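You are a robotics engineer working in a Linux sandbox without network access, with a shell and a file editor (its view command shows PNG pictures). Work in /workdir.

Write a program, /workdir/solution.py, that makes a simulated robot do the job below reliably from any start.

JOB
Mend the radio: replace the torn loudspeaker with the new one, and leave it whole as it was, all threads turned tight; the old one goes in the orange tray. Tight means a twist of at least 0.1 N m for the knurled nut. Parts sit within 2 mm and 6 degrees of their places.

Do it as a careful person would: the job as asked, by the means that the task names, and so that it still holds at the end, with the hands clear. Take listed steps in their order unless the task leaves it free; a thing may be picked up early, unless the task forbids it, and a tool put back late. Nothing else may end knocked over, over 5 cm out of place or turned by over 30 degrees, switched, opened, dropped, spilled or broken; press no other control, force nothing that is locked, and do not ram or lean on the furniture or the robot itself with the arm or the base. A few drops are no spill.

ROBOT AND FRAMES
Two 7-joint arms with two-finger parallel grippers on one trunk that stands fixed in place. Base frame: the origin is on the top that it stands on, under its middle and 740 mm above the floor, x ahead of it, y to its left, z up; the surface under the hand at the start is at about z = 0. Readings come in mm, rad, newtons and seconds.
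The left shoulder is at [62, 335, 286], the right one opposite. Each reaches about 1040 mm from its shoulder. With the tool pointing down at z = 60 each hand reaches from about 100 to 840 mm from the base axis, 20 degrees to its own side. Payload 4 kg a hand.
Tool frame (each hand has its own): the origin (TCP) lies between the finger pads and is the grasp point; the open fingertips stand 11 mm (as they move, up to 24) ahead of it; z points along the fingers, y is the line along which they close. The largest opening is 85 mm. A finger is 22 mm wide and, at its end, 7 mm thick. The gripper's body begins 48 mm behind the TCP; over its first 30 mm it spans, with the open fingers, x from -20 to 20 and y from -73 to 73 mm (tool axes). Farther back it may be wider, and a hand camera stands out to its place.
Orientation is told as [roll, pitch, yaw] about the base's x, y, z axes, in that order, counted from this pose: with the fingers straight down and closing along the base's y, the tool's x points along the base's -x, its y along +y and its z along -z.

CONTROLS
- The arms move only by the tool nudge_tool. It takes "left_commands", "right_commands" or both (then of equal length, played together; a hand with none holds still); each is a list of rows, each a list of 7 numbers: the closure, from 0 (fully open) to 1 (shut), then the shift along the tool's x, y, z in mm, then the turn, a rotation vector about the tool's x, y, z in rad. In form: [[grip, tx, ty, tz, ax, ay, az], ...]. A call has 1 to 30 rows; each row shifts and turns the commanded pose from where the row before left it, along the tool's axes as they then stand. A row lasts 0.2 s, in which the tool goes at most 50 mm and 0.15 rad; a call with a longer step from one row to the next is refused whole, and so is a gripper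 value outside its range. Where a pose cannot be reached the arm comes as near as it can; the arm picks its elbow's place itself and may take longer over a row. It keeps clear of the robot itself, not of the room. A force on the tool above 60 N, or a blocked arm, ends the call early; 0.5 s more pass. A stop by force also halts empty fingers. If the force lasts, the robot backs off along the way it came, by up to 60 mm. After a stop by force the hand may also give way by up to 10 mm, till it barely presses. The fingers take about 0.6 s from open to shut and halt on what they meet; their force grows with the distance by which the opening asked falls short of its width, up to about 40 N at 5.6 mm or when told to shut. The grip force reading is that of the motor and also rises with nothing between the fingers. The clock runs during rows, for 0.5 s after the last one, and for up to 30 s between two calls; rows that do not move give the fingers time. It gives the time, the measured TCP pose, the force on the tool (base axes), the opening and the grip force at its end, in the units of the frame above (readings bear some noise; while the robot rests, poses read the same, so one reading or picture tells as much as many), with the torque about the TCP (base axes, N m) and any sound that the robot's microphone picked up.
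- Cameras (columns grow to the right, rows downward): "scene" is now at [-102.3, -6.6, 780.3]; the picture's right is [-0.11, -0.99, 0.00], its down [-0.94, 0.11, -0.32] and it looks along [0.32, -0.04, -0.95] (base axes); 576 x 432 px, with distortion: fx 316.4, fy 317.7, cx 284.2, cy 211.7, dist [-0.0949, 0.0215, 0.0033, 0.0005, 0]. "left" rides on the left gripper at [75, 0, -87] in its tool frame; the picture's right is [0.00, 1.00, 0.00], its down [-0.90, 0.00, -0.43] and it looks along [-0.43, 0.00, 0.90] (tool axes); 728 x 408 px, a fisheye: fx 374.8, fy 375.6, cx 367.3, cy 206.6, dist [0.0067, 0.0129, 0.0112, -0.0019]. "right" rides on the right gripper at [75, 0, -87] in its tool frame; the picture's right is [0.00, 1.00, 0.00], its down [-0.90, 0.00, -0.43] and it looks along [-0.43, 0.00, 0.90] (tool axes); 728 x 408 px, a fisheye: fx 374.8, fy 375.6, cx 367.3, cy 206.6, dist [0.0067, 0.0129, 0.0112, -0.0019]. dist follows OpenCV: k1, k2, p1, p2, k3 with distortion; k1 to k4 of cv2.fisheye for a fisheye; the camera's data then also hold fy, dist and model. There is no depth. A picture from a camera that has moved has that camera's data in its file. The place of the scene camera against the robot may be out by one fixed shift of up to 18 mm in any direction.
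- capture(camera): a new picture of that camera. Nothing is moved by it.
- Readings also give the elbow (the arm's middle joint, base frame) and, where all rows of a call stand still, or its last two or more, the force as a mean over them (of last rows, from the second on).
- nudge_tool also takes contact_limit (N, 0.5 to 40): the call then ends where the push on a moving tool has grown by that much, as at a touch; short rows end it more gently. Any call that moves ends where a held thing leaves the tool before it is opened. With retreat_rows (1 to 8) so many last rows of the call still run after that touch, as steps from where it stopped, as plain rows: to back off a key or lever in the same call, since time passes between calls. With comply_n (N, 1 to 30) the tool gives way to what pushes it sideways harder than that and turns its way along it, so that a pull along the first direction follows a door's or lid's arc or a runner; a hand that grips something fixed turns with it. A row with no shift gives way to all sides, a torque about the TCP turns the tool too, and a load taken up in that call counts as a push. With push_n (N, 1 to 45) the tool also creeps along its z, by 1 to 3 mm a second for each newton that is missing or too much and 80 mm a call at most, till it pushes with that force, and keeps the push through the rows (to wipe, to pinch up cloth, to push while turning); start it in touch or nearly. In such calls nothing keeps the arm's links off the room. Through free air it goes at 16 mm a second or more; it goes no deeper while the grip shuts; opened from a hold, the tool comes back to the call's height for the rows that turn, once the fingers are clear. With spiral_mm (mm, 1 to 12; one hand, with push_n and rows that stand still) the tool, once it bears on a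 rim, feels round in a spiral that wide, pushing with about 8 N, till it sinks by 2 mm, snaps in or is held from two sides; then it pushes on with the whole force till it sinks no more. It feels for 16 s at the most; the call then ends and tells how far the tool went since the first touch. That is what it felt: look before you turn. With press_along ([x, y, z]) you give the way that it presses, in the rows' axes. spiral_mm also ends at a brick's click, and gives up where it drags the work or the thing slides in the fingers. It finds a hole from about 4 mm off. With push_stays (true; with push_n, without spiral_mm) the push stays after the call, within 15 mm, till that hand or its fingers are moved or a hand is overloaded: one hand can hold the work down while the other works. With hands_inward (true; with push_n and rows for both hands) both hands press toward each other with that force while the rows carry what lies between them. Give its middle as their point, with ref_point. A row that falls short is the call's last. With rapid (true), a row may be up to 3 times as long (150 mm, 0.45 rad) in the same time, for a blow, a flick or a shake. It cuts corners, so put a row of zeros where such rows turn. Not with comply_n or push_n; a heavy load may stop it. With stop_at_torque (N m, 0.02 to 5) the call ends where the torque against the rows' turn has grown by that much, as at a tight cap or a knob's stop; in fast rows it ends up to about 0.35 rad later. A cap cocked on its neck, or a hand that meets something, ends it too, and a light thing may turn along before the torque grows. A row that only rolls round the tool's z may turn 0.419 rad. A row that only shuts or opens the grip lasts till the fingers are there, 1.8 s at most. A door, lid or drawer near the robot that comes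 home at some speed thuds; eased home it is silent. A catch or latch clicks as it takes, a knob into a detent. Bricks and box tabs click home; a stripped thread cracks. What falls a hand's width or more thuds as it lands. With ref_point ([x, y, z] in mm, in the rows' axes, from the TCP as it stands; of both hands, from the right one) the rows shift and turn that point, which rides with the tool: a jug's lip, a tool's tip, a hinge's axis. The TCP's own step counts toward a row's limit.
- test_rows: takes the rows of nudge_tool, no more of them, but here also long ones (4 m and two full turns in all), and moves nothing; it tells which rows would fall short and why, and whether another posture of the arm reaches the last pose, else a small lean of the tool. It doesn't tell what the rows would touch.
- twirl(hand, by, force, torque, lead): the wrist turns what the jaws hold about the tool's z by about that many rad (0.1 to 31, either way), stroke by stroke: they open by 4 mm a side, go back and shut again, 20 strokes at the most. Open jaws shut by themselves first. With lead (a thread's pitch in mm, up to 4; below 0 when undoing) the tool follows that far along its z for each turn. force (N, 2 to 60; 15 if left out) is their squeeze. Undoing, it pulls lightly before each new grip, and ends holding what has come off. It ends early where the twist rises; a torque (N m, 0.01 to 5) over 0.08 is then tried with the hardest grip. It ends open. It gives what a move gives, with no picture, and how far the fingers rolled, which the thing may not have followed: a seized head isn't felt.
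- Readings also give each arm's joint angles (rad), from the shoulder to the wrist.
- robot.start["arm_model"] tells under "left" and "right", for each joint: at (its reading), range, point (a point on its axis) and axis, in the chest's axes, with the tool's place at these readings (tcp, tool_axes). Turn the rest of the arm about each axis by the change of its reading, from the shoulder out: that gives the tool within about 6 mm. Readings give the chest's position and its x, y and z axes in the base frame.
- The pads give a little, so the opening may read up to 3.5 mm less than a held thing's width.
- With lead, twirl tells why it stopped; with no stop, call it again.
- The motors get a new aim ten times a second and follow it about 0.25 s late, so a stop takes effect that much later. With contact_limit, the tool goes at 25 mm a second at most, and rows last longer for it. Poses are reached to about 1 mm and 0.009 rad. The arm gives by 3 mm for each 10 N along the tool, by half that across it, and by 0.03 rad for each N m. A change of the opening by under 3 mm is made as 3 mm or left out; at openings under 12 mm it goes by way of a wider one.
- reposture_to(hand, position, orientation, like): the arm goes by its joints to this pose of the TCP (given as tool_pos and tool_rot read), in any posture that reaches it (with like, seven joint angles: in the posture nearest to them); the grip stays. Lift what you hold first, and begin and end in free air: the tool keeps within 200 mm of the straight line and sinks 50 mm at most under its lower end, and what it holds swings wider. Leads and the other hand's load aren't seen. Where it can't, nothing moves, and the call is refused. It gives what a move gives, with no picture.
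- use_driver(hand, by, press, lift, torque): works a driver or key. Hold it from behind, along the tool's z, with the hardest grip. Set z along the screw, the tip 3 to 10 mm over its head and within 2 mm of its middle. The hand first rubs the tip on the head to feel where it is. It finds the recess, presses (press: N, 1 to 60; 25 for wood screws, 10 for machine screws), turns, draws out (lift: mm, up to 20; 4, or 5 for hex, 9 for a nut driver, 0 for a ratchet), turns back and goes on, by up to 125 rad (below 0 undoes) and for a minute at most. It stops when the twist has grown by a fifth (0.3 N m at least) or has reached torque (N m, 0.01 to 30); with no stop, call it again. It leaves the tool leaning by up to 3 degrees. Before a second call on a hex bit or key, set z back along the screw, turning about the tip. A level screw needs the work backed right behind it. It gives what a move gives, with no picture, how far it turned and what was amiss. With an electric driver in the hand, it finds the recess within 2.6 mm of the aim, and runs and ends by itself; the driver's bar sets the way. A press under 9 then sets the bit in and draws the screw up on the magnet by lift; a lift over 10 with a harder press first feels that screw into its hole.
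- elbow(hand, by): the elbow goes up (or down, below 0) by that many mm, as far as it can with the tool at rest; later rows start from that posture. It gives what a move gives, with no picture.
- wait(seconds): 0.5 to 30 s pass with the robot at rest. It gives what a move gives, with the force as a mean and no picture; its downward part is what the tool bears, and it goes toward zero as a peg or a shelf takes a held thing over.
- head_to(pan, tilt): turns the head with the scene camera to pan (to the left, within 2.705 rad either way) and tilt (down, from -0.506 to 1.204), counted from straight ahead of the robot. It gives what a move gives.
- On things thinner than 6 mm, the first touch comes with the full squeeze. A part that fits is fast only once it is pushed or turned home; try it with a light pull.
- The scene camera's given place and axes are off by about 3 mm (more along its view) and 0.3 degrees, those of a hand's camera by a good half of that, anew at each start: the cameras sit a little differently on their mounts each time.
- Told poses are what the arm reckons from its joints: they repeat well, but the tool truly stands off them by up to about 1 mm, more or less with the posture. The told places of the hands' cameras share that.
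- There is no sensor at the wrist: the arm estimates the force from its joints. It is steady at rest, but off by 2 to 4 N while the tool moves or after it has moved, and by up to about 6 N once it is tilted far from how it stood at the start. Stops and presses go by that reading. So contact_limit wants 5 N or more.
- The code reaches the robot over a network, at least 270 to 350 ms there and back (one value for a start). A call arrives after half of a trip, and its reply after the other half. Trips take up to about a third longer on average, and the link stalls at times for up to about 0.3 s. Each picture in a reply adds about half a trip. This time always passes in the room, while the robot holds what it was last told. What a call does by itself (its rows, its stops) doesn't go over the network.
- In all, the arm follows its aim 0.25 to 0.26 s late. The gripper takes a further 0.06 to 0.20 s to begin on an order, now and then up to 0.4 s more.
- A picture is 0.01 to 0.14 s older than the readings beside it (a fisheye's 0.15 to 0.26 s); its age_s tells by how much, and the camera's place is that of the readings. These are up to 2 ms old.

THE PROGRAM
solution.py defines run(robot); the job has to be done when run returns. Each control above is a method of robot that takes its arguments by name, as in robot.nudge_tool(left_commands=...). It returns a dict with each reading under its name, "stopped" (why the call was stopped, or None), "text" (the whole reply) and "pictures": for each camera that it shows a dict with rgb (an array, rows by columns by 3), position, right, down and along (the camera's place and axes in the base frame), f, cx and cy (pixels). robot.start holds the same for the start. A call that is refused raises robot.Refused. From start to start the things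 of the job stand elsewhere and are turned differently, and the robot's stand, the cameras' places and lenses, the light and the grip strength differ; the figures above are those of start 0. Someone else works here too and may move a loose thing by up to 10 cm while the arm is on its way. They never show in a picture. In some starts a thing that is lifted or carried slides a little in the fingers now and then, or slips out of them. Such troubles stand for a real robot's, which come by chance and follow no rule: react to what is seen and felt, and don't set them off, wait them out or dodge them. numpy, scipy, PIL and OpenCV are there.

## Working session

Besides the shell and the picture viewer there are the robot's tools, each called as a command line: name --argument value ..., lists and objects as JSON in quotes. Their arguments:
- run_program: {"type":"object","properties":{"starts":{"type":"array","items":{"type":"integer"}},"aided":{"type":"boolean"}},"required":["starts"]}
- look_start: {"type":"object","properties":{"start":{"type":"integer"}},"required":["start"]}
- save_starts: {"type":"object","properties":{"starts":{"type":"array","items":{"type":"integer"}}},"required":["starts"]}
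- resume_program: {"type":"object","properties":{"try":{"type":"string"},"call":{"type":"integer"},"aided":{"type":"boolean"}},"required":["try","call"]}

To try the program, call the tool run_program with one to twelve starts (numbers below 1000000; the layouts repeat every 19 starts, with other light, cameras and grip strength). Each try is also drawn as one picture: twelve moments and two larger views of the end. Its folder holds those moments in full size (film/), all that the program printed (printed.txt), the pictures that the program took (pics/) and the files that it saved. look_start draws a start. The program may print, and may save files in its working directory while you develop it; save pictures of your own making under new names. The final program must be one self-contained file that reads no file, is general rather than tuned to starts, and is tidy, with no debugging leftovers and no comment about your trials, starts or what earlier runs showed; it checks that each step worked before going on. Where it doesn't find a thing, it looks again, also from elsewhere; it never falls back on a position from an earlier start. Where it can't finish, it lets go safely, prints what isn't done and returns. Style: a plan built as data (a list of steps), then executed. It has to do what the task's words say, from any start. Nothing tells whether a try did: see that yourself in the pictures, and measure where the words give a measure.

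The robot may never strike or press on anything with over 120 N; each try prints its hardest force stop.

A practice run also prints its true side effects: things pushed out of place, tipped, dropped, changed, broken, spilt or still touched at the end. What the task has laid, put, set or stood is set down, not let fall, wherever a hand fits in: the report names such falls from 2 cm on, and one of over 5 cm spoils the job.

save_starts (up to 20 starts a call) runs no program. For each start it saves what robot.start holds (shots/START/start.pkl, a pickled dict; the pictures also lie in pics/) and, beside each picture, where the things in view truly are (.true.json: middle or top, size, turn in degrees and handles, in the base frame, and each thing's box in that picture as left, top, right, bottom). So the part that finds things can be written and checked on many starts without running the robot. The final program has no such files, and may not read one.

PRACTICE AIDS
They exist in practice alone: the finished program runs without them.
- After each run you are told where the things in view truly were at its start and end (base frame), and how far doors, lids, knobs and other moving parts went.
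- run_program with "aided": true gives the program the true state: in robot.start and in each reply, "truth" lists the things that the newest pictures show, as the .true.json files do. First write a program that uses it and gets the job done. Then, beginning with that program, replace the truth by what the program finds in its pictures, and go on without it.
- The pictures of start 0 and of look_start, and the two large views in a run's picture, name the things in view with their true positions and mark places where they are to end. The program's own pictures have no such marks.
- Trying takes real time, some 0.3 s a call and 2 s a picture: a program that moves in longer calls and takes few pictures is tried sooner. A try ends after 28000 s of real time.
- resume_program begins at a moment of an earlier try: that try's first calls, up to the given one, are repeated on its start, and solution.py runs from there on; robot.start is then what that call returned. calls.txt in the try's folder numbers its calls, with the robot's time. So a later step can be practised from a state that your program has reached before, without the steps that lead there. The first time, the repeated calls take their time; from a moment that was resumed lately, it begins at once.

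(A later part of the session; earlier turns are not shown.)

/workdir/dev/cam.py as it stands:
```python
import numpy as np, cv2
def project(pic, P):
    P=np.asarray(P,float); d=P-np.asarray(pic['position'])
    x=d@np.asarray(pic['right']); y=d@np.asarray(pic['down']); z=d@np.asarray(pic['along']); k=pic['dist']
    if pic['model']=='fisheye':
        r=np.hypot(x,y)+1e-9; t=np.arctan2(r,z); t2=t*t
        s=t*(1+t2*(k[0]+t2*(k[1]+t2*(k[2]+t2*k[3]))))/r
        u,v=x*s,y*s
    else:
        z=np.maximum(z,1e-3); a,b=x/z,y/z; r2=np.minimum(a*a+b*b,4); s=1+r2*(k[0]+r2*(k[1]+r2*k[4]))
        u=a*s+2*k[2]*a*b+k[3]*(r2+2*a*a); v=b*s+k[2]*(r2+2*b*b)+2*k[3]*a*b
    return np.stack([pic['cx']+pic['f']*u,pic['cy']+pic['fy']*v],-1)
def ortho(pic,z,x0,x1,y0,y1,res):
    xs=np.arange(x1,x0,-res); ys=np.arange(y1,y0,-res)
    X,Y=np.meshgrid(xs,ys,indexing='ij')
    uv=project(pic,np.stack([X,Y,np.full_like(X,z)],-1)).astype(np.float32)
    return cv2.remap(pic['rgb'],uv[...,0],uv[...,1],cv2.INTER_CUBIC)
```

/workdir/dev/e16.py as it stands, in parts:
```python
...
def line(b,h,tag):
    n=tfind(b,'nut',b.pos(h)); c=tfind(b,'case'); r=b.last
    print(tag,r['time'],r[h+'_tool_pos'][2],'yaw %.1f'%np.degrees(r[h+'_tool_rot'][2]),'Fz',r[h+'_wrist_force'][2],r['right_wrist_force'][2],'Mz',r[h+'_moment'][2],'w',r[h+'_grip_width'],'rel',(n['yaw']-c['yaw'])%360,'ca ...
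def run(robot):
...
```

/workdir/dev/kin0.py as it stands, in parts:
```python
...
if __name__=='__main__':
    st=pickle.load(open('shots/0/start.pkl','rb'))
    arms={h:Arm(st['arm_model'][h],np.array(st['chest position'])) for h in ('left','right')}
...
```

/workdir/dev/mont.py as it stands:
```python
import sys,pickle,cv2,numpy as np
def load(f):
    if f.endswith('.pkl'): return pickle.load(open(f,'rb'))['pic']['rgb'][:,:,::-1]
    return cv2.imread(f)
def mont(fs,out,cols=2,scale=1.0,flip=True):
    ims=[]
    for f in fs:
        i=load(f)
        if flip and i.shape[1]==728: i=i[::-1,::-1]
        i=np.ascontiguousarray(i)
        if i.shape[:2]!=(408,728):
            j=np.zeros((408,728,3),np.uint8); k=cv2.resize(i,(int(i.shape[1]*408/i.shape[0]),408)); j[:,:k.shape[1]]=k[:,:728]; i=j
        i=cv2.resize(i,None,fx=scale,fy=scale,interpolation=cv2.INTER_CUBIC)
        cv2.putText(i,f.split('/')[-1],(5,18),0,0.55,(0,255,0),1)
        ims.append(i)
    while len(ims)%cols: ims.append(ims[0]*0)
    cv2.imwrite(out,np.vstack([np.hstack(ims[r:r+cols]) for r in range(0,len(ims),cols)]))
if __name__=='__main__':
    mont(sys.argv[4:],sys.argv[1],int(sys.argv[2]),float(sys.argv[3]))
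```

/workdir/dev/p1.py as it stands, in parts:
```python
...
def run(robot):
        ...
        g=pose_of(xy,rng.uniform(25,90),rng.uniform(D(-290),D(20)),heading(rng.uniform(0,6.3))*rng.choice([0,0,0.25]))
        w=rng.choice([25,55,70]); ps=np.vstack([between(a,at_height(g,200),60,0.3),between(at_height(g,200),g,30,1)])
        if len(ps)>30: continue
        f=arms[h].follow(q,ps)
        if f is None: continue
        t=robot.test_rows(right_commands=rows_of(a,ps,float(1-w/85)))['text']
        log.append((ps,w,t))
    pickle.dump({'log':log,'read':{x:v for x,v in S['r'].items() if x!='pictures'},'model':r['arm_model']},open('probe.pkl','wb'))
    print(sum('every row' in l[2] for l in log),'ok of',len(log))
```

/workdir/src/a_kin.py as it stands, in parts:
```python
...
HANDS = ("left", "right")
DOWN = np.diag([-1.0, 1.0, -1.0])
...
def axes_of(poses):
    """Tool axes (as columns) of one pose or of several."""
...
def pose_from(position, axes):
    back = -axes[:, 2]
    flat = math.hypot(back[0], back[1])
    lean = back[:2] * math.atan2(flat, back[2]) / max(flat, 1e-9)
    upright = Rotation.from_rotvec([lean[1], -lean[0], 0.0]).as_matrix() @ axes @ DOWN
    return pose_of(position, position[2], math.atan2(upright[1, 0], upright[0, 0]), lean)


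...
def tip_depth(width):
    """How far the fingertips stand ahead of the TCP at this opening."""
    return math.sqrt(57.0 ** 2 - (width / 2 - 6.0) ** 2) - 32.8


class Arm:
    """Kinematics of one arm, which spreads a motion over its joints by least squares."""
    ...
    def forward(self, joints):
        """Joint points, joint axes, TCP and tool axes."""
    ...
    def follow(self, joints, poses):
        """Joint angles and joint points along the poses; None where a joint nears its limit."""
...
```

View /tmp/m1.png

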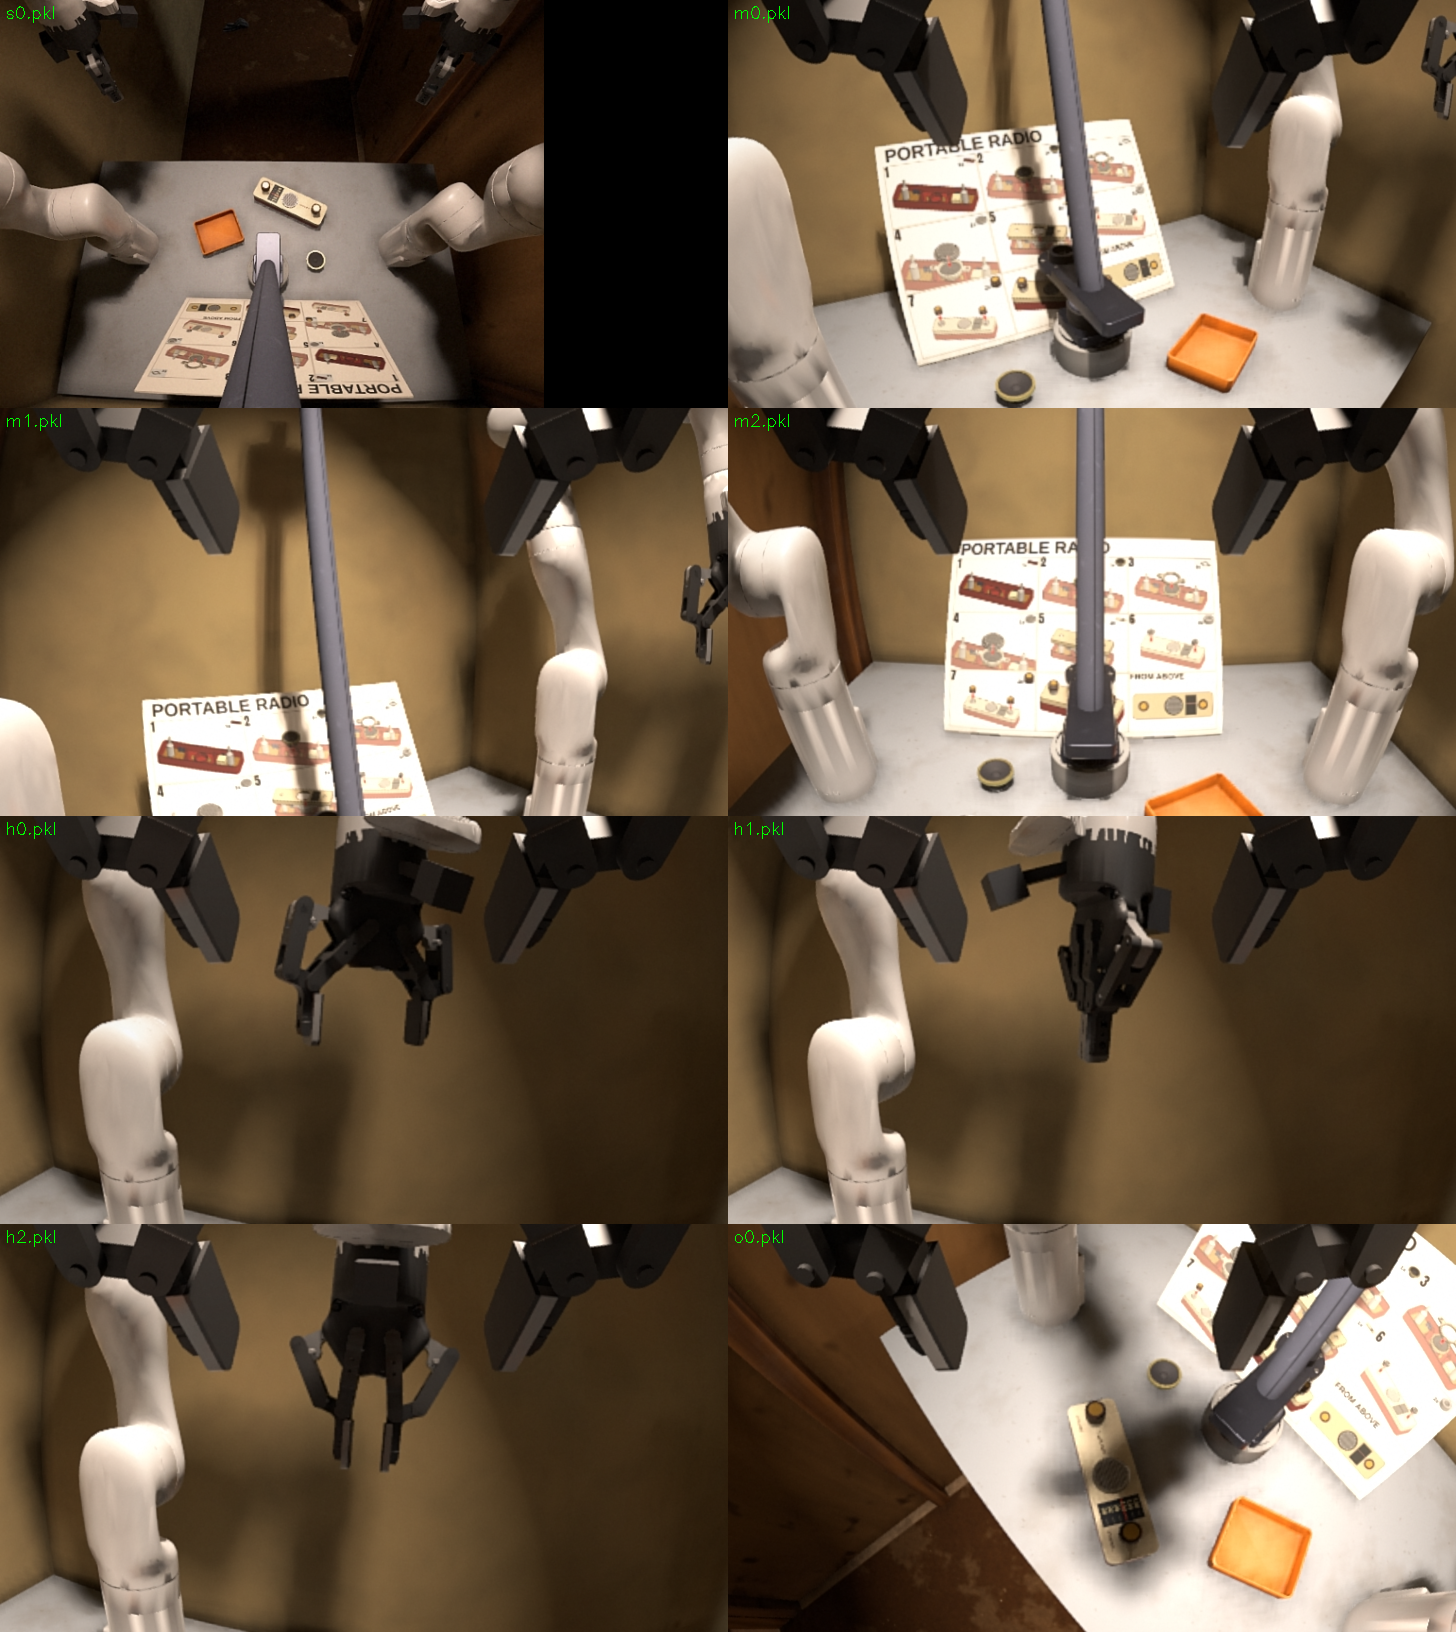

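View /workdir/runs/020_start0/film.png

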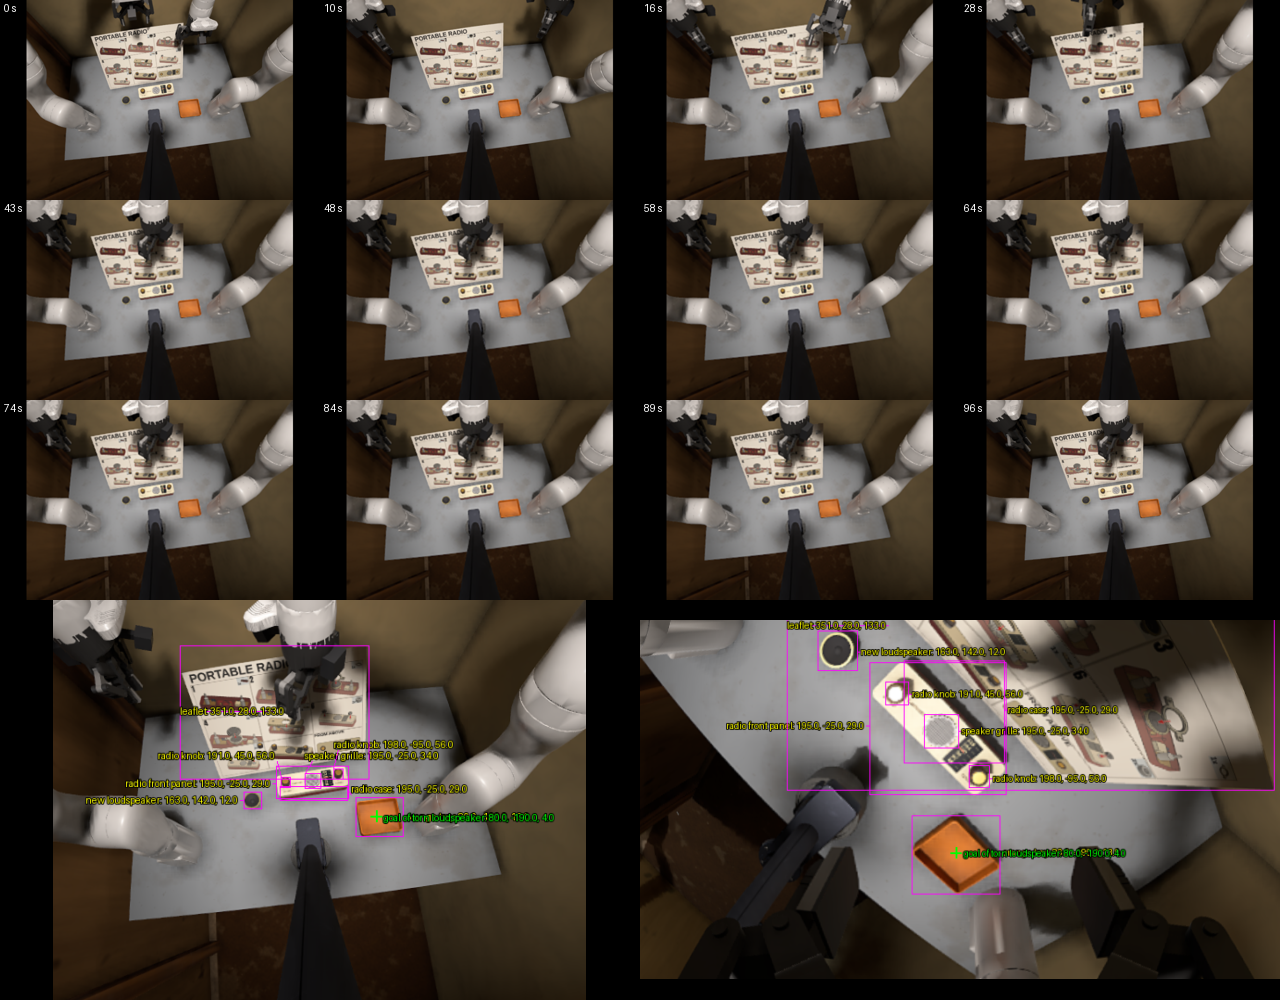

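```bash
cd /workdir; cat > src/b_body.py <<'E'


# ---------------------------------------------------------------- clearances
# The robot is a cloud of spheres [x, y, z, radius]; what stands in the room is boxes and drums.

def mirrored(rows):
    return rows + [(x, -y, z, r) for x, y, z, r in rows]


def finger_spheres(width):
    y, tip = width / 2, tip_depth(width)
    rows = [(x, y + 3.8, tip - up, 4.2) for x in (-7.2, 0.0, 7.2) for up in (4.2, 11.0)]
    rows += [(x, y + 6.0, tip - up, 7.5) for x in (-5.0, 5.0) for up in (20.0, 31.0)]
    rows += [(x, y + out, tip - up, 12.0) for x in (-7.0, 7.0) for out, up in ((12.0, 46.0), (22.0, 56.0))]
    return np.array(mirrored(rows))


def palm_spheres(width):
    knuckle = 45.0 + width / 8
    rows = mirrored([(0, knuckle, -58, 20), (0, knuckle, -78, 20), (0, 24, -66, 22), (0, 20, -92, 26),
                     (52, 27, -158, 24), (20, 20, -158, 26)])
    rows += [(0, 0, -66, 22), (0, 0, -112, 39), (0, 0, -140, 41), (-34, 0, -95, 18),
             (78, 0, -97, 23), (54, 0, -104, 13), (58, 0, -158, 24)]
    rows += [(0, 0, -z, 42) for z in (175, 205, 235, 265, 295)]
    return np.array(rows, float)


def link_spheres(frames):
    """Spheres along the upper arm and the forearm, for joint points of shape (n, 7, 3)."""
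    parts = []
    for a, b, count, radius in ((1, 3, 11, 52.0), (3, 5, 9, 48.0)):
        share = np.linspace(0, 1, count)[None, :, None]
        centres = frames[:, a, None] * (1 - share) + frames[:, b, None] * share
        parts.append(np.concatenate([centres, np.full((len(frames), count, 1), radius)], 2))
    return np.concatenate(parts, 1)


def carried(spheres, poses):
    """Spheres given in the tool's frame, in the base frame at each of the poses."""
    centres = np.einsum("nij,kj->nki", axes_of(poses), spheres[:, :3]) + poses[:, None, :3]
    return np.concatenate([centres, np.broadcast_to(spheres[:, 3:], centres.shape[:2] + (1,))], 2)


def rod(a, b, radius):
    count = math.ceil(math.dist(a, b) / (0.7 * radius)) + 1
    return np.c_[np.linspace(a, b, count), np.full(count, radius)]


def box(xy, yaw, length, width, bottom, top, rounding=0.0):
    """An upright box with rounded upright edges; a drum is a box that is all rounding."""
    return (xy[0], xy[1], (bottom + top) / 2, math.cos(yaw), math.sin(yaw),
            length / 2 - rounding, width / 2 - rounding, (top - bottom) / 2, rounding)


def drum(xy, radius, bottom, top):
    return box(xy, 0.0, 2 * radius, 2 * radius, bottom, top, radius)


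def gap_to_boxes(spheres, boxes):
    """The least gap of each row of spheres (n, k, 4) to the boxes."""
    if not len(boxes) or not spheres.shape[1]:
        return np.full(len(spheres), np.inf)
    b = np.asarray(boxes, np.float32)
    s = spheres.astype(np.float32)[..., None]
    dx, dy = s[:, :, 0] - b[:, 0], s[:, :, 1] - b[:, 1]
    u = np.abs(dx * b[:, 3] + dy * b[:, 4]) - b[:, 5]
    v = np.abs(dy * b[:, 3] - dx * b[:, 4]) - b[:, 6]
    side = np.hypot(np.maximum(u, 0), np.maximum(v, 0)) + np.minimum(np.maximum(u, v), 0) - b[:, 8]
    up = np.abs(s[:, :, 2] - b[:, 2]) - b[:, 7]
    gap = np.hypot(np.maximum(side, 0), np.maximum(up, 0)) + np.minimum(np.maximum(side, up), 0)
    return (gap - s[:, :, 3]).min((1, 2))


def gap_to_spheres(spheres, others):
    a, b = spheres.astype(np.float32), others.astype(np.float32)
    square = (a[..., :3] ** 2).sum(-1)[..., None] + (b[:, :3] ** 2).sum(-1) - 2 * a[..., :3] @ b[:, :3].T
    return (np.sqrt(np.maximum(square, 0)) - a[..., 3:] - b[:, 3]).min((1, 2))


POST = [drum((0, 0), 50, 0, 62), box((-5, 0), 0, 154, 58, 55, 122, 10)]
MAST = np.vstack([rod((0, 0, 110), (-150, 0, 760), 22), [(-130, 0, 800, 75)]])
E
cat > dev/ov.py <<'E'
import sys,pickle; sys.path.insert(0,'dev')
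exec(open('src/a_kin.py').read()+open('src/b_body.py').read())
from cam import project
def meas(r,h): return pose_from(np.array(r[h+'_tool_pos']),Rotation.from_euler('xyz',r[h+'_tool_rot']).as_matrix()@DOWN)
st=pickle.load(open('shots/16/start.pkl','rb')); arms={h:Arm(st['arm_model'][h],np.array(st['chest position'])) for h in HANDS}
def draw(n,crop=None,sc=2):
    d=pickle.load(open(n,'rb')); pic=d['pic']; r=d['read']
    im=cv2.resize((255*(pic['rgb'][:,:,::-1]/255.)**0.6).astype(np.uint8),None,fx=sc,fy=sc,interpolation=cv2.INTER_CUBIC)
    S=[MAST]
    h='left'; p=meas(r,h)[None]; w=r[h+'_grip_width']
    S+=[carried(np.vstack([finger_spheres(w),palm_spheres(w)]),p)[0],link_spheres(arms[h].forward(np.array(r[h+'_joint angles']))[0][None])[0]]
    for s in np.vstack(S):
        v=s[:3]-pic['position']
        if v@pic['along']<20: continue
        a=np.cross(v,[0.1,0.2,1]); a/=np.linalg.norm(a); b=np.cross(v,a); b/=np.linalg.norm(b); t=np.linspace(0,6.3,24)[:,None]
        uv=project(pic,s[:3]+s[3]*(a*np.cos(t)+b*np.sin(t)))
        cv2.polylines(im,[((uv+.5)*sc).astype(np.int32)],True,(0,255,0),1)
    for b in POST+[drum((60,330),48,0,286),drum((60,-330),48,0,286)]:
        t=np.linspace(0,2*np.pi,41)+1e-3
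        for z in (b[2]-b[7],b[2]+b[7]):
            P=np.c_[b[0]+np.sign(np.cos(t))*b[5]+b[8]*np.cos(t),b[1]+np.sign(np.sin(t))*b[6]+b[8]*np.sin(t),np.full(41,z)]
            cv2.polylines(im,[((project(pic,P)+.5)*sc).astype(np.int32)],True,(0,0,255),1)
    if pic['model']=='fisheye': im=im[::-1,::-1]
    if crop: im=im[:,crop[0]*sc:crop[1]*sc]
    return im
R='runs/020_start16/'
a=np.hstack([draw(R+'m0.pkl',(240,480)),draw(R+'m1.pkl',(240,480)),draw(R+'m2.pkl',(240,480))])
b=np.hstack([draw(R+'h0.pkl',(250,490)),draw(R+'h1.pkl',(250,490)),draw(R+'h2.pkl',(250,490))])[:560]
cv2.imwrite('/tmp/m1.png',np.vstack([a,b]))
E
python dev/ov.py
```

```text
(no output)
```

View /tmp/m1.png

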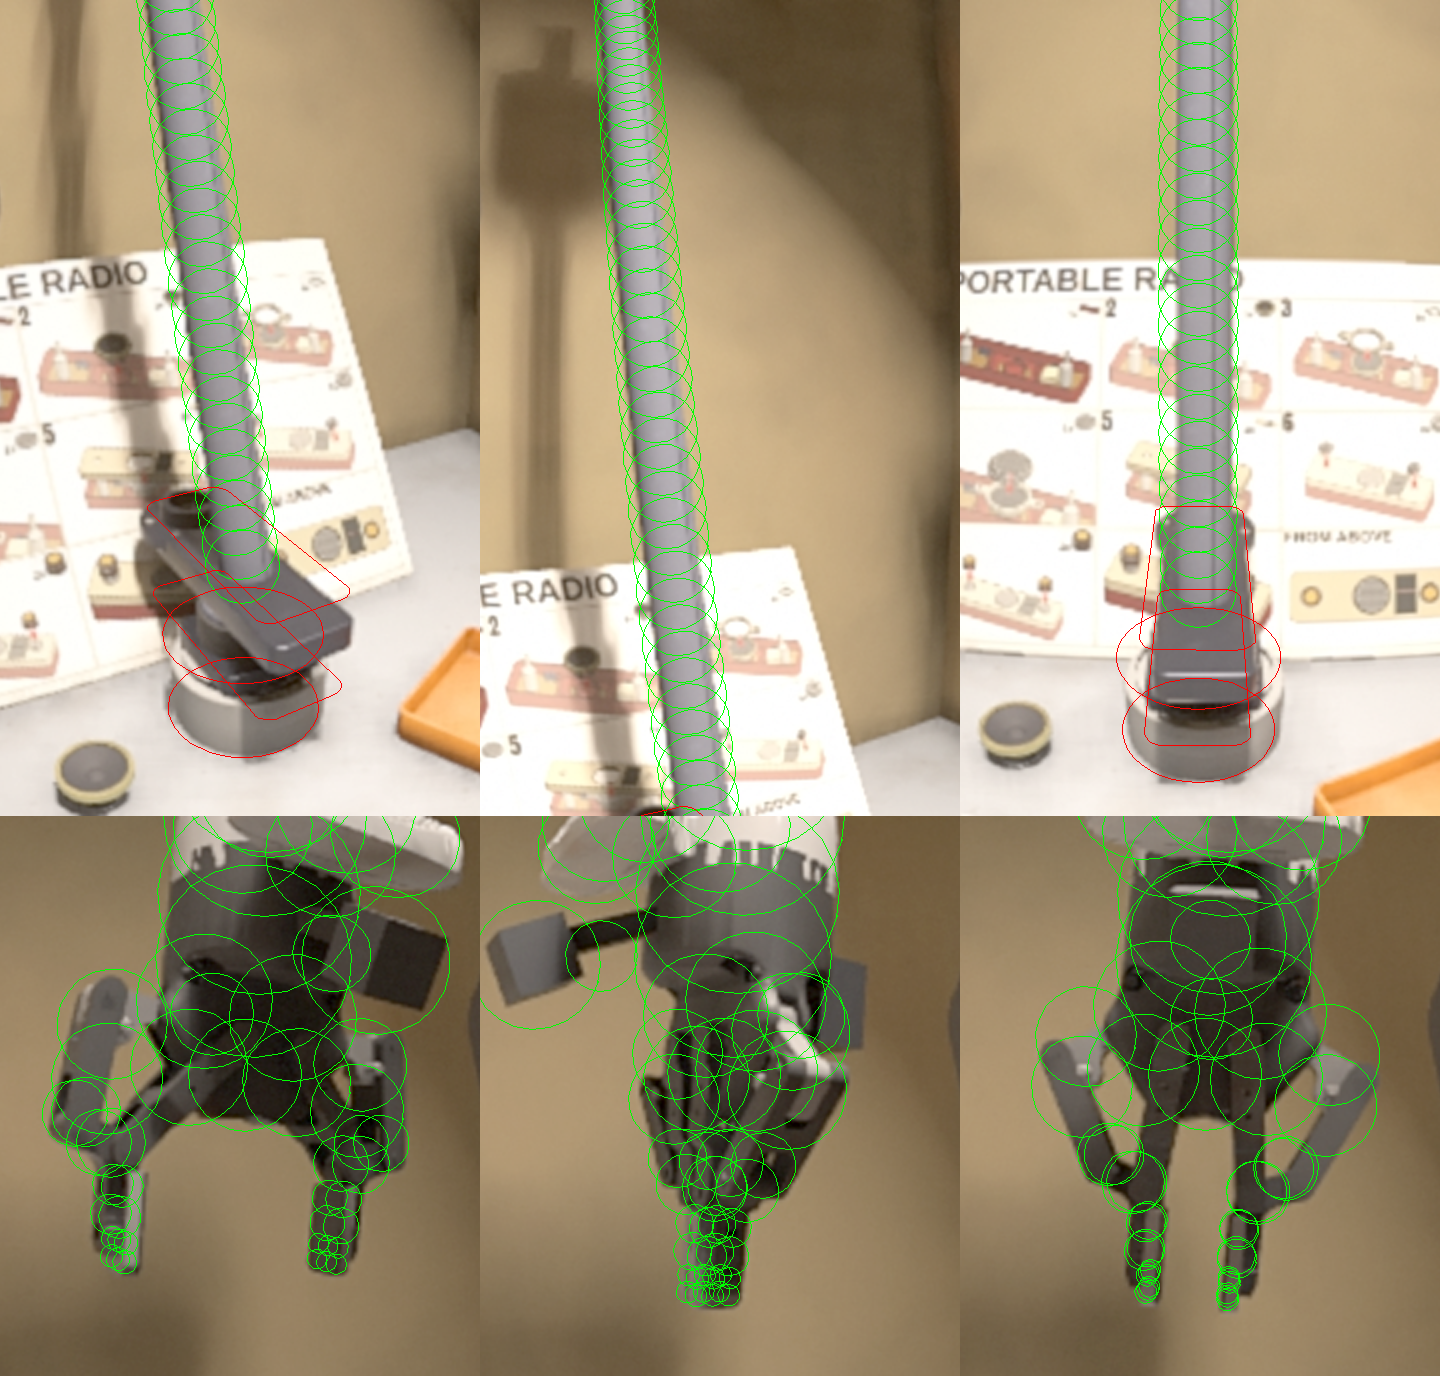

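```bash
cd /workdir; python - <<'E'
import re
s=open('src/b_body.py').read()
s=s.replace("(52, 27, -158, 24)","(54, 29, -156, 24)").replace("(-34, 0, -95, 18)","(-36, 0, -92, 21)").replace("(54, 0, -104, 13)","(54, 0, -110, 13)").replace("(78, 0, -97, 23)","(78, 0, -98, 23)")
s=s.replace("POST = [drum((0, 0), 50, 0, 62), box((-5, 0), 0, 154, 58, 55, 122, 10)]","POST = [drum((0, 0), 52, 0, 62), box((0, 0), 0, 176, 60, 66, 112, 8), box((-45, 0), 0, 90, 60, 66, 150, 8)]")
open('src/b_body.py','w').write(s)
E
cat > dev/pr.py <<'E'
import sys,pickle,re
exec(open('src/a_kin.py').read()+open('src/b_body.py').read())
np.set_printoptions(precision=1,suppress=True,linewidth=170)
rows=[]
for run in ('020_start0','020_start16'):
    d=pickle.load(open(f'runs/{run}/probe.pkl','rb')); r=d['read']
    arms={h:Arm(d['model'][h],np.array(r['chest position'])) for h in HANDS}
    other=link_spheres(arms['left'].forward(np.array(r['left_joint angles']))[0][None])[0]
    for ps,w,t in d['log']:
        Q,F=arms['right'].follow(np.array(r['right_joint angles']),ps)
        fing=carried(finger_spheres(w),ps); palm=carried(palm_spheres(w),ps); L=link_spheres(F)
        g=lambda S:(gap_to_boxes(S,POST).min(),gap_to_spheres(S,MAST).min(),gap_to_boxes(S,[drum((60,330),48,0,286)]).min(),gap_to_spheres(S,other).min())
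        G=np.array([g(fing),g(palm),g(L)])
        why='ok' if 'every row' in t else re.sub(r'.*?\(row \d+: (.*?);.*',r'\1',t.replace('\n',' '))[:60]
        k=np.unravel_index(G.argmin(),G.shape)
        rows.append((G.min(),why,['fing','palm','link'][k[0]],['post','mast','base','arm'][k[1]],ps[-1],w,G))
rows.sort(key=lambda r:r[0])
for r in rows:
    if (r[1]=='ok' and r[0]<6) or (r[1]!='ok' and r[0]>0): print('%.1f'%r[0],r[1],r[2],r[3],r[4][:3],np.degrees(r[4][3:]),r[5])
print(np.histogram([r[0] for r in rows if r[1]=='ok'],np.arange(-20,60,5))[0]); print(np.histogram([r[0] for r in rows if r[1]!='ok'],np.arange(-20,60,5))[0])
E
python dev/pr.py
```

```text
-31.9 ok palm post [126.6  14.3  28.4] [-76.4   0.    0. ] 55
-28.8 ok fing post [87.  23.9 66.4] [-229.2    0.     0. ] 25
-28.4 ok fing post [75.4 42.  72.2] [-211.7    0.     0. ] 70
-26.1 ok fing post [107.   22.9  57.3] [-232.1    4.6   13.6] 55
-24.8 ok palm post [104.6 -64.1  43. ] [-133.1  -12.9    6.2] 25
-22.9 ok fing post [73.9 21.6 74.8] [-21.7   0.    0. ] 70
-22.3 ok fing post [79.6 33.5 79.6] [-217.7    0.     0. ] 25
-22.0 ok fing post [70.2 62.3 66. ] [-19.5   0.    0. ] 55
-21.8 ok palm post [104.3 -19.   29.8] [-154.7    0.     0. ] 55
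-21.4 ok fing post [83.9 -7.9 71.9] [-44.3   0.    0. ] 25
-20.8 ok palm post [70.4 81.9 49.1] [-175.1   11.9   -8. ] 25
-18.9 ok palm post [132.    9.9  30.7] [-112.9    0.     0. ] 55
-18.2 ok fing post [100.1 -20.9  57.7] [-245.1   14.     3.1] 25
-18.0 ok fing post [118.5 -19.   83.7] [-89.1   0.    0. ] 70
-17.9 ok palm post [93.5  6.8 25.8] [-178.    0.    0.] 55
-16.2 ok palm post [79.7 79.6 28.4] [-197.9    0.     0. ] 25
-16.1 ok palm post [79.3 35.9 42.2] [-118.7    0.     0. ] 70
-15.7 ok palm post [ 70.9 -57.4  27.3] [-207.8    0.     0. ] 70
-15.0 ok palm post [133.1  20.1  55.9] [-48.7   0.    0. ] 70
-14.8 ok palm post [55.4 88.1 43.8] [-169.7    0.     0. ] 70
-13.7 ok fing post [ 90.2 -53.7  85.9] [ 8.8 11.   9.1] 25
-13.6 ok palm post [55.5 94.  65.8] [-157.3   -9.8  -10.4] 70
-13.1 ok fing post [95.3 60.1 63.4] [-196.    0.    0.] 25
-12.8 ok fing post [ 95.5 -15.7  81.5] [-42.1   0.    0. ] 25
-12.1 ok fing post [124.3 -15.4  89.7] [-75.8   0.    0. ] 70
-11.5 ok palm mast [ 96.1 -26.3  62.9] [-8.3  0.   0. ] 25
-11.2 ok fing post [58.4 76.5 53.4] [-168.5    1.3   14.3] 70
-10.9 ok palm post [101.4  36.5  53. ] [-95.1   0.    0. ] 25
-10.3 ok palm post [121.2  64.8  38.9] [-28.4  -6.9  12.6] 25
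-10.0 ok fing post [90.6 81.5 88.9] [-184.   -12.5   -7. ] 70
-8.4 ok palm post [69.7 70.  65.6] [-169.1    0.     0. ] 25
-8.1 ok palm post [ 43.2 -98.5  73.1] [-171.6    6.4   12.8] 25
-7.7 ok fing post [67.1 61.8 61.1] [-134.8    0.     0. ] 55
-7.6 ok fing post [73.5 63.7 89.5] [-49.1   0.    0. ] 55
-7.5 ok palm post [ 100.7 -104.6   55.8] [10.2  2.2 14.2] 70
-6.6 ok palm post [ 82.3 -70.2  41.2] [-26.8   0.    0. ] 55
-6.0 ok palm post [87.1 92.8 62.3] [-184.3    0.     0. ] 55
-5.9 ok palm mast [   7.6 -106.1   75.2] [-112.     5.5   13.2] 55
-5.6 ok fing post [129.6 -34.1  56.8] [-122.7   13.9   -3.4] 55
-5.1 ok palm post [149.3 -14.   31.1] [15.8  0.   0. ] 25
-4.6 ok palm post [131.   25.3  43.8] [-143.1   -3.6  -13.9] 55
-4.5 ok fing post [91.4 70.1 87.1] [-14.9  -0.2  14.3] 70
-4.2 ok fing post [116.1 -41.9  64.8] [-273.3   14.3   -0.5] 25
-3.9 ok fing post [15.5 79.  64.8] [-234.9   12.9    6.2] 70
-3.9 ok palm post [ 51.  111.6  47.2] [-27.3   2.  -14.2] 70
-3.8 ok palm post [ 95.4 -45.4  49.9] [-84.2   0.    0. ] 55
-3.1 ok palm post [82.3 97.6 38.8] [-199.5    0.     0. ] 70
-2.7 ok fing post [141.2 -41.9  81.4] [-105.9    0.     0. ] 55
-2.7 ok palm post [104.6 -44.1  41.1] [-6.4  0.   0. ] 70
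-1.9 ok fing post [142.6  -7.5  82.7] [-47.4 -10.   10.3] 70
-1.5 ok palm post [ 99.3 -46.8  36.2] [-81.1   0.    0. ] 25
-1.4 ok palm post [103.7 -64.   32.6] [-86.5   0.    0. ] 55
-0.5 ok palm post [118.1  80.2  67. ] [-46.6   0.    0. ] 55
-0.3 ok palm post [100.6 -25.4  63.6] [-212.2    0.     0. ] 55
-0.2 ok palm post [91.4 79.1 42.9] [17.2  0.   0. ] 55
0.2 ok palm post [  21.  -112.9   68.3] [-38.8  10.3   9.9] 55
0.8 ok palm post [109.3 -28.8  51.6] [-195.4    0.     0. ] 25
1.3 the arm would meet the other arm palm base [ 16.9 217.   86.6] [-204.7    0.     0. ] 55
1.3 ok fing post [ 82.8 -87.6  83.8] [-145.3    0.     0. ] 70
1.3 ok fing post [ 77.2 -91.6  75.6] [-198.3    0.     0. ] 55
1.6 the arm would meet the other arm palm arm [151.5 289.6  26.4] [-157.2    0.     0. ] 25
1.6 ok palm post [73.5 66.  45.2] [-128.4    0.     0. ] 55
1.8 ok palm post [ -0.2 102.8  77.6] [-198.1    0.     0. ] 70
2.0 the arm would meet the other arm palm base [ 95.8 226.   59.7] [-49.1  -1.1 -14.3] 55
2.6 ok palm post [101.9  97.7  37.8] [-209.6    0.     0. ] 55
2.7 the arm would meet the other arm palm base [ 83.2 194.3  52.7] [-63.1 -14.3   0.4] 70
3.9 ok fing post [56.1 93.4 84. ] [-14.8   0.    0. ] 55
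4.1 the arm would meet the other arm palm arm [186.3 294.2  37.6] [-69.5   0.    0. ] 25
4.1 the arm would meet the other arm palm arm [ 30.5 222.7  83.7] [-80.6  -7.5 -12.2] 70
5.3 ok fing post [145.6   5.8  82.2] [-228.    0.    0.] 55
5.5 the arm would meet the other arm palm base [ 43.1 210.7  54.4] [-17.6   0.    0. ] 25
5.5 the arm would meet the other arm palm base [137.4 252.2  29.2] [-215.7    0.     0. ] 25
5.5 ok palm post [66.  60.5 72.9] [-98.2  -1.1 -14.3] 55
5.6 ok palm post [ 78.3 -76.8  42.6] [-97.5   0.    0. ] 70
6.1 the arm would meet the other arm palm arm [152.7 287.1  88.8] [-168.9    0.     0. ] 55
6.2 the arm would meet the robot's body palm post [ -7.1 106.7  48.7] [-166.7    0.     0. ] 55
6.2 the arm would meet the other arm palm arm [-27.3 202.8  83.1] [-156.1   -8.7   11.3] 55
7.3 the arm would meet the other arm palm base [156.  241.6  50.2] [10.6  0.   0. ] 70
8.5 the arm would meet the other arm palm arm [155.1 209.5  58.9] [-65.5   0.    0. ] 55
8.6 the arm would meet the other arm palm arm [220.5 343.3  55.7] [9. 0. 0.] 25
8.6 the arm would meet the other arm palm base [ -4.5 207.7  86.2] [-160.9    0.     0. ] 70
9.0 the arm would meet the other arm palm arm [154.7 275.   29.2] [-184.    0.    0.] 70
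9.0 the arm would meet the other arm palm arm [131.9 228.   28.6] [-117.6    0.     0. ] 70
9.1 the arm would meet the other arm palm arm [  3.3 219.7  46.6] [-46.1   0.    0. ] 25
9.5 the arm would meet the other arm palm base [105.3 195.4  31.5] [-106.7    0.     0. ] 25
9.7 the arm would meet the other arm palm arm [152.7 275.7  71.3] [-178.1    0.     0. ] 55
10.5 the arm would meet the other arm palm base [131.5 187.7  26.2] [-66.6   0.    0. ] 55
10.8 the arm would meet the other arm palm arm [215.1 331.6  56.8] [-21.   0.   0.] 55
10.9 the arm would meet the other arm palm base [168.9 248.1  40.5] [13.6  0.   0. ] 25
11.0 the arm would meet the other arm palm base [106.2 207.3  29. ] [9.5 0.  0. ] 70
11.7 the arm would meet the other arm palm base [117.6 196.9  43.8] [-37.8   0.    0. ] 25
11.9 the arm would meet the other arm palm base [ -3.4 183.1  37.3] [-106.9    0.     0. ] 55
14.7 the arm would meet the other arm palm arm [179.9 318.7  45.6] [-171.6    0.     0. ] 55
15.3 the arm would meet the other arm palm arm [183.2 327.6  52. ] [-236.9    0.     0. ] 70
20.3 the arm would meet the other arm fing base [159.2 289.3  27.3] [-154.4   13.5    4.9] 55
25.2 the arm would meet the other arm palm arm [165.4 297.1  39.5] [-187.    14.2    1.8] 25
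26.2 the arm would meet the other arm palm arm [194.6 306.7  42.6] [-248.3    0.     0. ] 55
27.4 the arm would meet the other arm palm arm [206.3 249.   88.7] [-7.9  0.   0. ] 70
31.2 the arm would meet the other arm palm arm [198.2 319.5  34.8] [-202.6    0.     0. ] 70
32.7 the arm would meet the other arm palm arm [219.4 279.2  52.6] [18.  0.  0.] 70
36.3 the arm would meet the other arm palm arm [162.4 269.   52.8] [-208.7   13.4   -5.1] 70
37.4 the arm would meet the other arm palm base [151.1 252.1  65.7] [-172.9   13.4   -5.1] 25
37.9 the arm would meet the other arm palm arm [215.4 266.4  82.7] [-69.2   0.    0. ] 70
39.8 the arm would meet the other arm palm arm [200.7 251.1  79.7] [-134.4    0.     0. ] 70
40.3 the arm would meet the other arm fing base [211.4 328.8  78.1] [-253.5    4.8  -13.5] 70
40.4 the arm would meet the other arm link arm [226.5 336.5  47.5] [-140.8    0.     0. ] 25
41.6 the arm would meet the other arm palm arm [217.7 315.1  64.9] [-249.4    0.     0. ] 70
43.1 the arm would meet the other arm palm arm [206.9 293.2  38.1] [-198.7    0.     0. ] 25
43.5 the arm would meet the other arm palm arm [202.5 312.4  66.5] [-145.1    0.     0. ] 25
43.8 the arm would meet the other arm palm arm [203.7 323.9  32. ] [-192.9    3.7  -13.8] 55
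43.8 the arm would meet the other arm link arm [213.8 331.1  55.4] [-220.9    0.     0. ] 70
45.2 the arm would meet the other arm palm arm [212.9 277.9  49.8] [-89.5   0.    0. ] 55
46.2 the arm would meet the other arm palm arm [206.8 287.4  41.4] [-203.8    0.     0. ] 55
46.4 the arm would meet the other arm palm arm [205.7 249.6  47.1] [-127.5    0.     0. ] 55
51.8 the arm would meet the other arm palm base [183.9 214.5  82.2] [18.2 11.2  9. ] 70
61.1 the arm would meet the other arm link arm [185.5 245.   48.5] [-165.8   13.3    5.3] 25
63.5 the arm would meet the other arm palm base [212.1 266.1  67.4] [-249.    0.    0.] 70
[ 7 12 10 15  8 11  9 10 14  5 11  9  4  6  4]
[20 10 15 14  6 14  7  1  1  3  2  4  7  3  1]
```

```bash
cd /workdir; cat > /tmp/t.py <<'E'
import sys,pickle; sys.path.insert(0,'dev')
exec(open('src/a_kin.py').read()+open('src/b_body.py').read())
from cam import *
np.set_printoptions(precision=1,suppress=True,linewidth=170)
st=pickle.load(open('shots/0/start.pkl','rb')); arms={h:Arm(st['arm_model'][h],np.array(st['chest position'])) for h in HANDS}
for n in ('m0','m2'):
    r=pickle.load(open(f'runs/020_start0/{n}.pkl','rb'))['read']
    print(n,arms['right'].forward(np.array(r['right_joint angles']))[0],r['right_wrist_force'],r['right_joint angles'],r['text'][-500:])
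ims=[]
for s in (0,7,12,15,16,18):
    p=pickle.load(open(f'shots/{s}/start.pkl','rb'))['pictures']['scene']
    o=ortho(p,0,-450,650,-650,650,2.5)[:,:,::-1].copy()
    for x in range(-400,601,100): cv2.line(o,(0,int((650-x)/2.5)),(10,int((650-x)/2.5)),(0,255,0)); cv2.putText(o,str(x),(12,int((650-x)/2.5)+4),0,0.35,(0,255,0))
    for y in range(-600,601,200): cv2.line(o,(int((650-y)/2.5),0),(int((650-y)/2.5),10),(0,255,0)); cv2.putText(o,str(y),(int((650-y)/2.5)-10,22),0,0.35,(0,255,0))
    ims.append(o)
cv2.imwrite('/tmp/m1.png',np.vstack([np.hstack(ims[:3]),np.hstack(ims[3:])]))
E
python /tmp/t.py; python dev/mont.py /tmp/m2.png 2 1.0 runs/020_start0/{s0,h0}.pkl shots/0/pics/000_{left,right}.png
```

```text
m0 [[  60.1 -330.1  157.4]
 [  59.3 -335.4  285.7]
 [ 109.8 -349.6  489.6]
 [ 159.2 -351.5  694.2]
 [ 330.6 -273.5  604.8]
 [ 418.9 -236.8  559.1]
 [ 316.1 -178.6  440.5]] [-0.8, -0.1, 0.6] [-0.152, 0.25, -0.501, 1.801, -0.459, 1.656, -0.794] ight_tool_pos: [228.8, -129.3, 339.5]
right_tool_rot: [0.002, -0.783, 2.627]
right_wrist_force: [-0.8, -0.1, 0.6]
right_moment: [0.11, -0.14, -0.3]
right_grip_width: 85.1
right_gripper_force: 0.1
right_joint angles: [-0.152, 0.25, -0.501, 1.801, -0.459, 1.656, -0.794]
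right_elbow: [159.1, -351.0, 694.2]
right joints allow a turn about the tool's z of: [2.269, -5.934]
chest position: [0.1, -0.1, 285.7]
chest axes: [[1.0, 0.0, 0.0], [0.0, 1.0, 0.0], [0.0, 0.0, 1.0]]
head pan, tilt: [-0.113, 1.246]
m2 [[  60.1 -330.1  157.4]
 [  61.7 -335.3  285.7]
 [ 170.3 -308.1  464. ]
 [ 272.5 -270.8  644.2]
 [ 389.7 -104.7  597.8]
 [ 451.5  -22.2  573.4]
 [ 336.2  -17.8  452.1]] [-0.3, 0.4, 0.3] [0.302, 0.56, -0.623, 1.346, -0.293, 1.787, -0.96]  joints allow a turn about the tool's z of: [2.443, -5.236]
the right forearm leant on something, up to 77 N
chest position: [0.2, -0.0, 285.7]
chest axes: [[1.0, 0.0002, 0.0001], [-0.0002, 1.0, 0.0], [-0.0001, 0.0, 1.0]]
head pan, tilt: [-0.113, 1.246]
hardest press of base, trunk or arm so far: 58 N
stops so far: 1, the hardest at 60 N
stopped in row 7 (right hand): the force on the tool passed its limit at 60 N (the readings are from after the stop); the commanded pose is now the measured one
```

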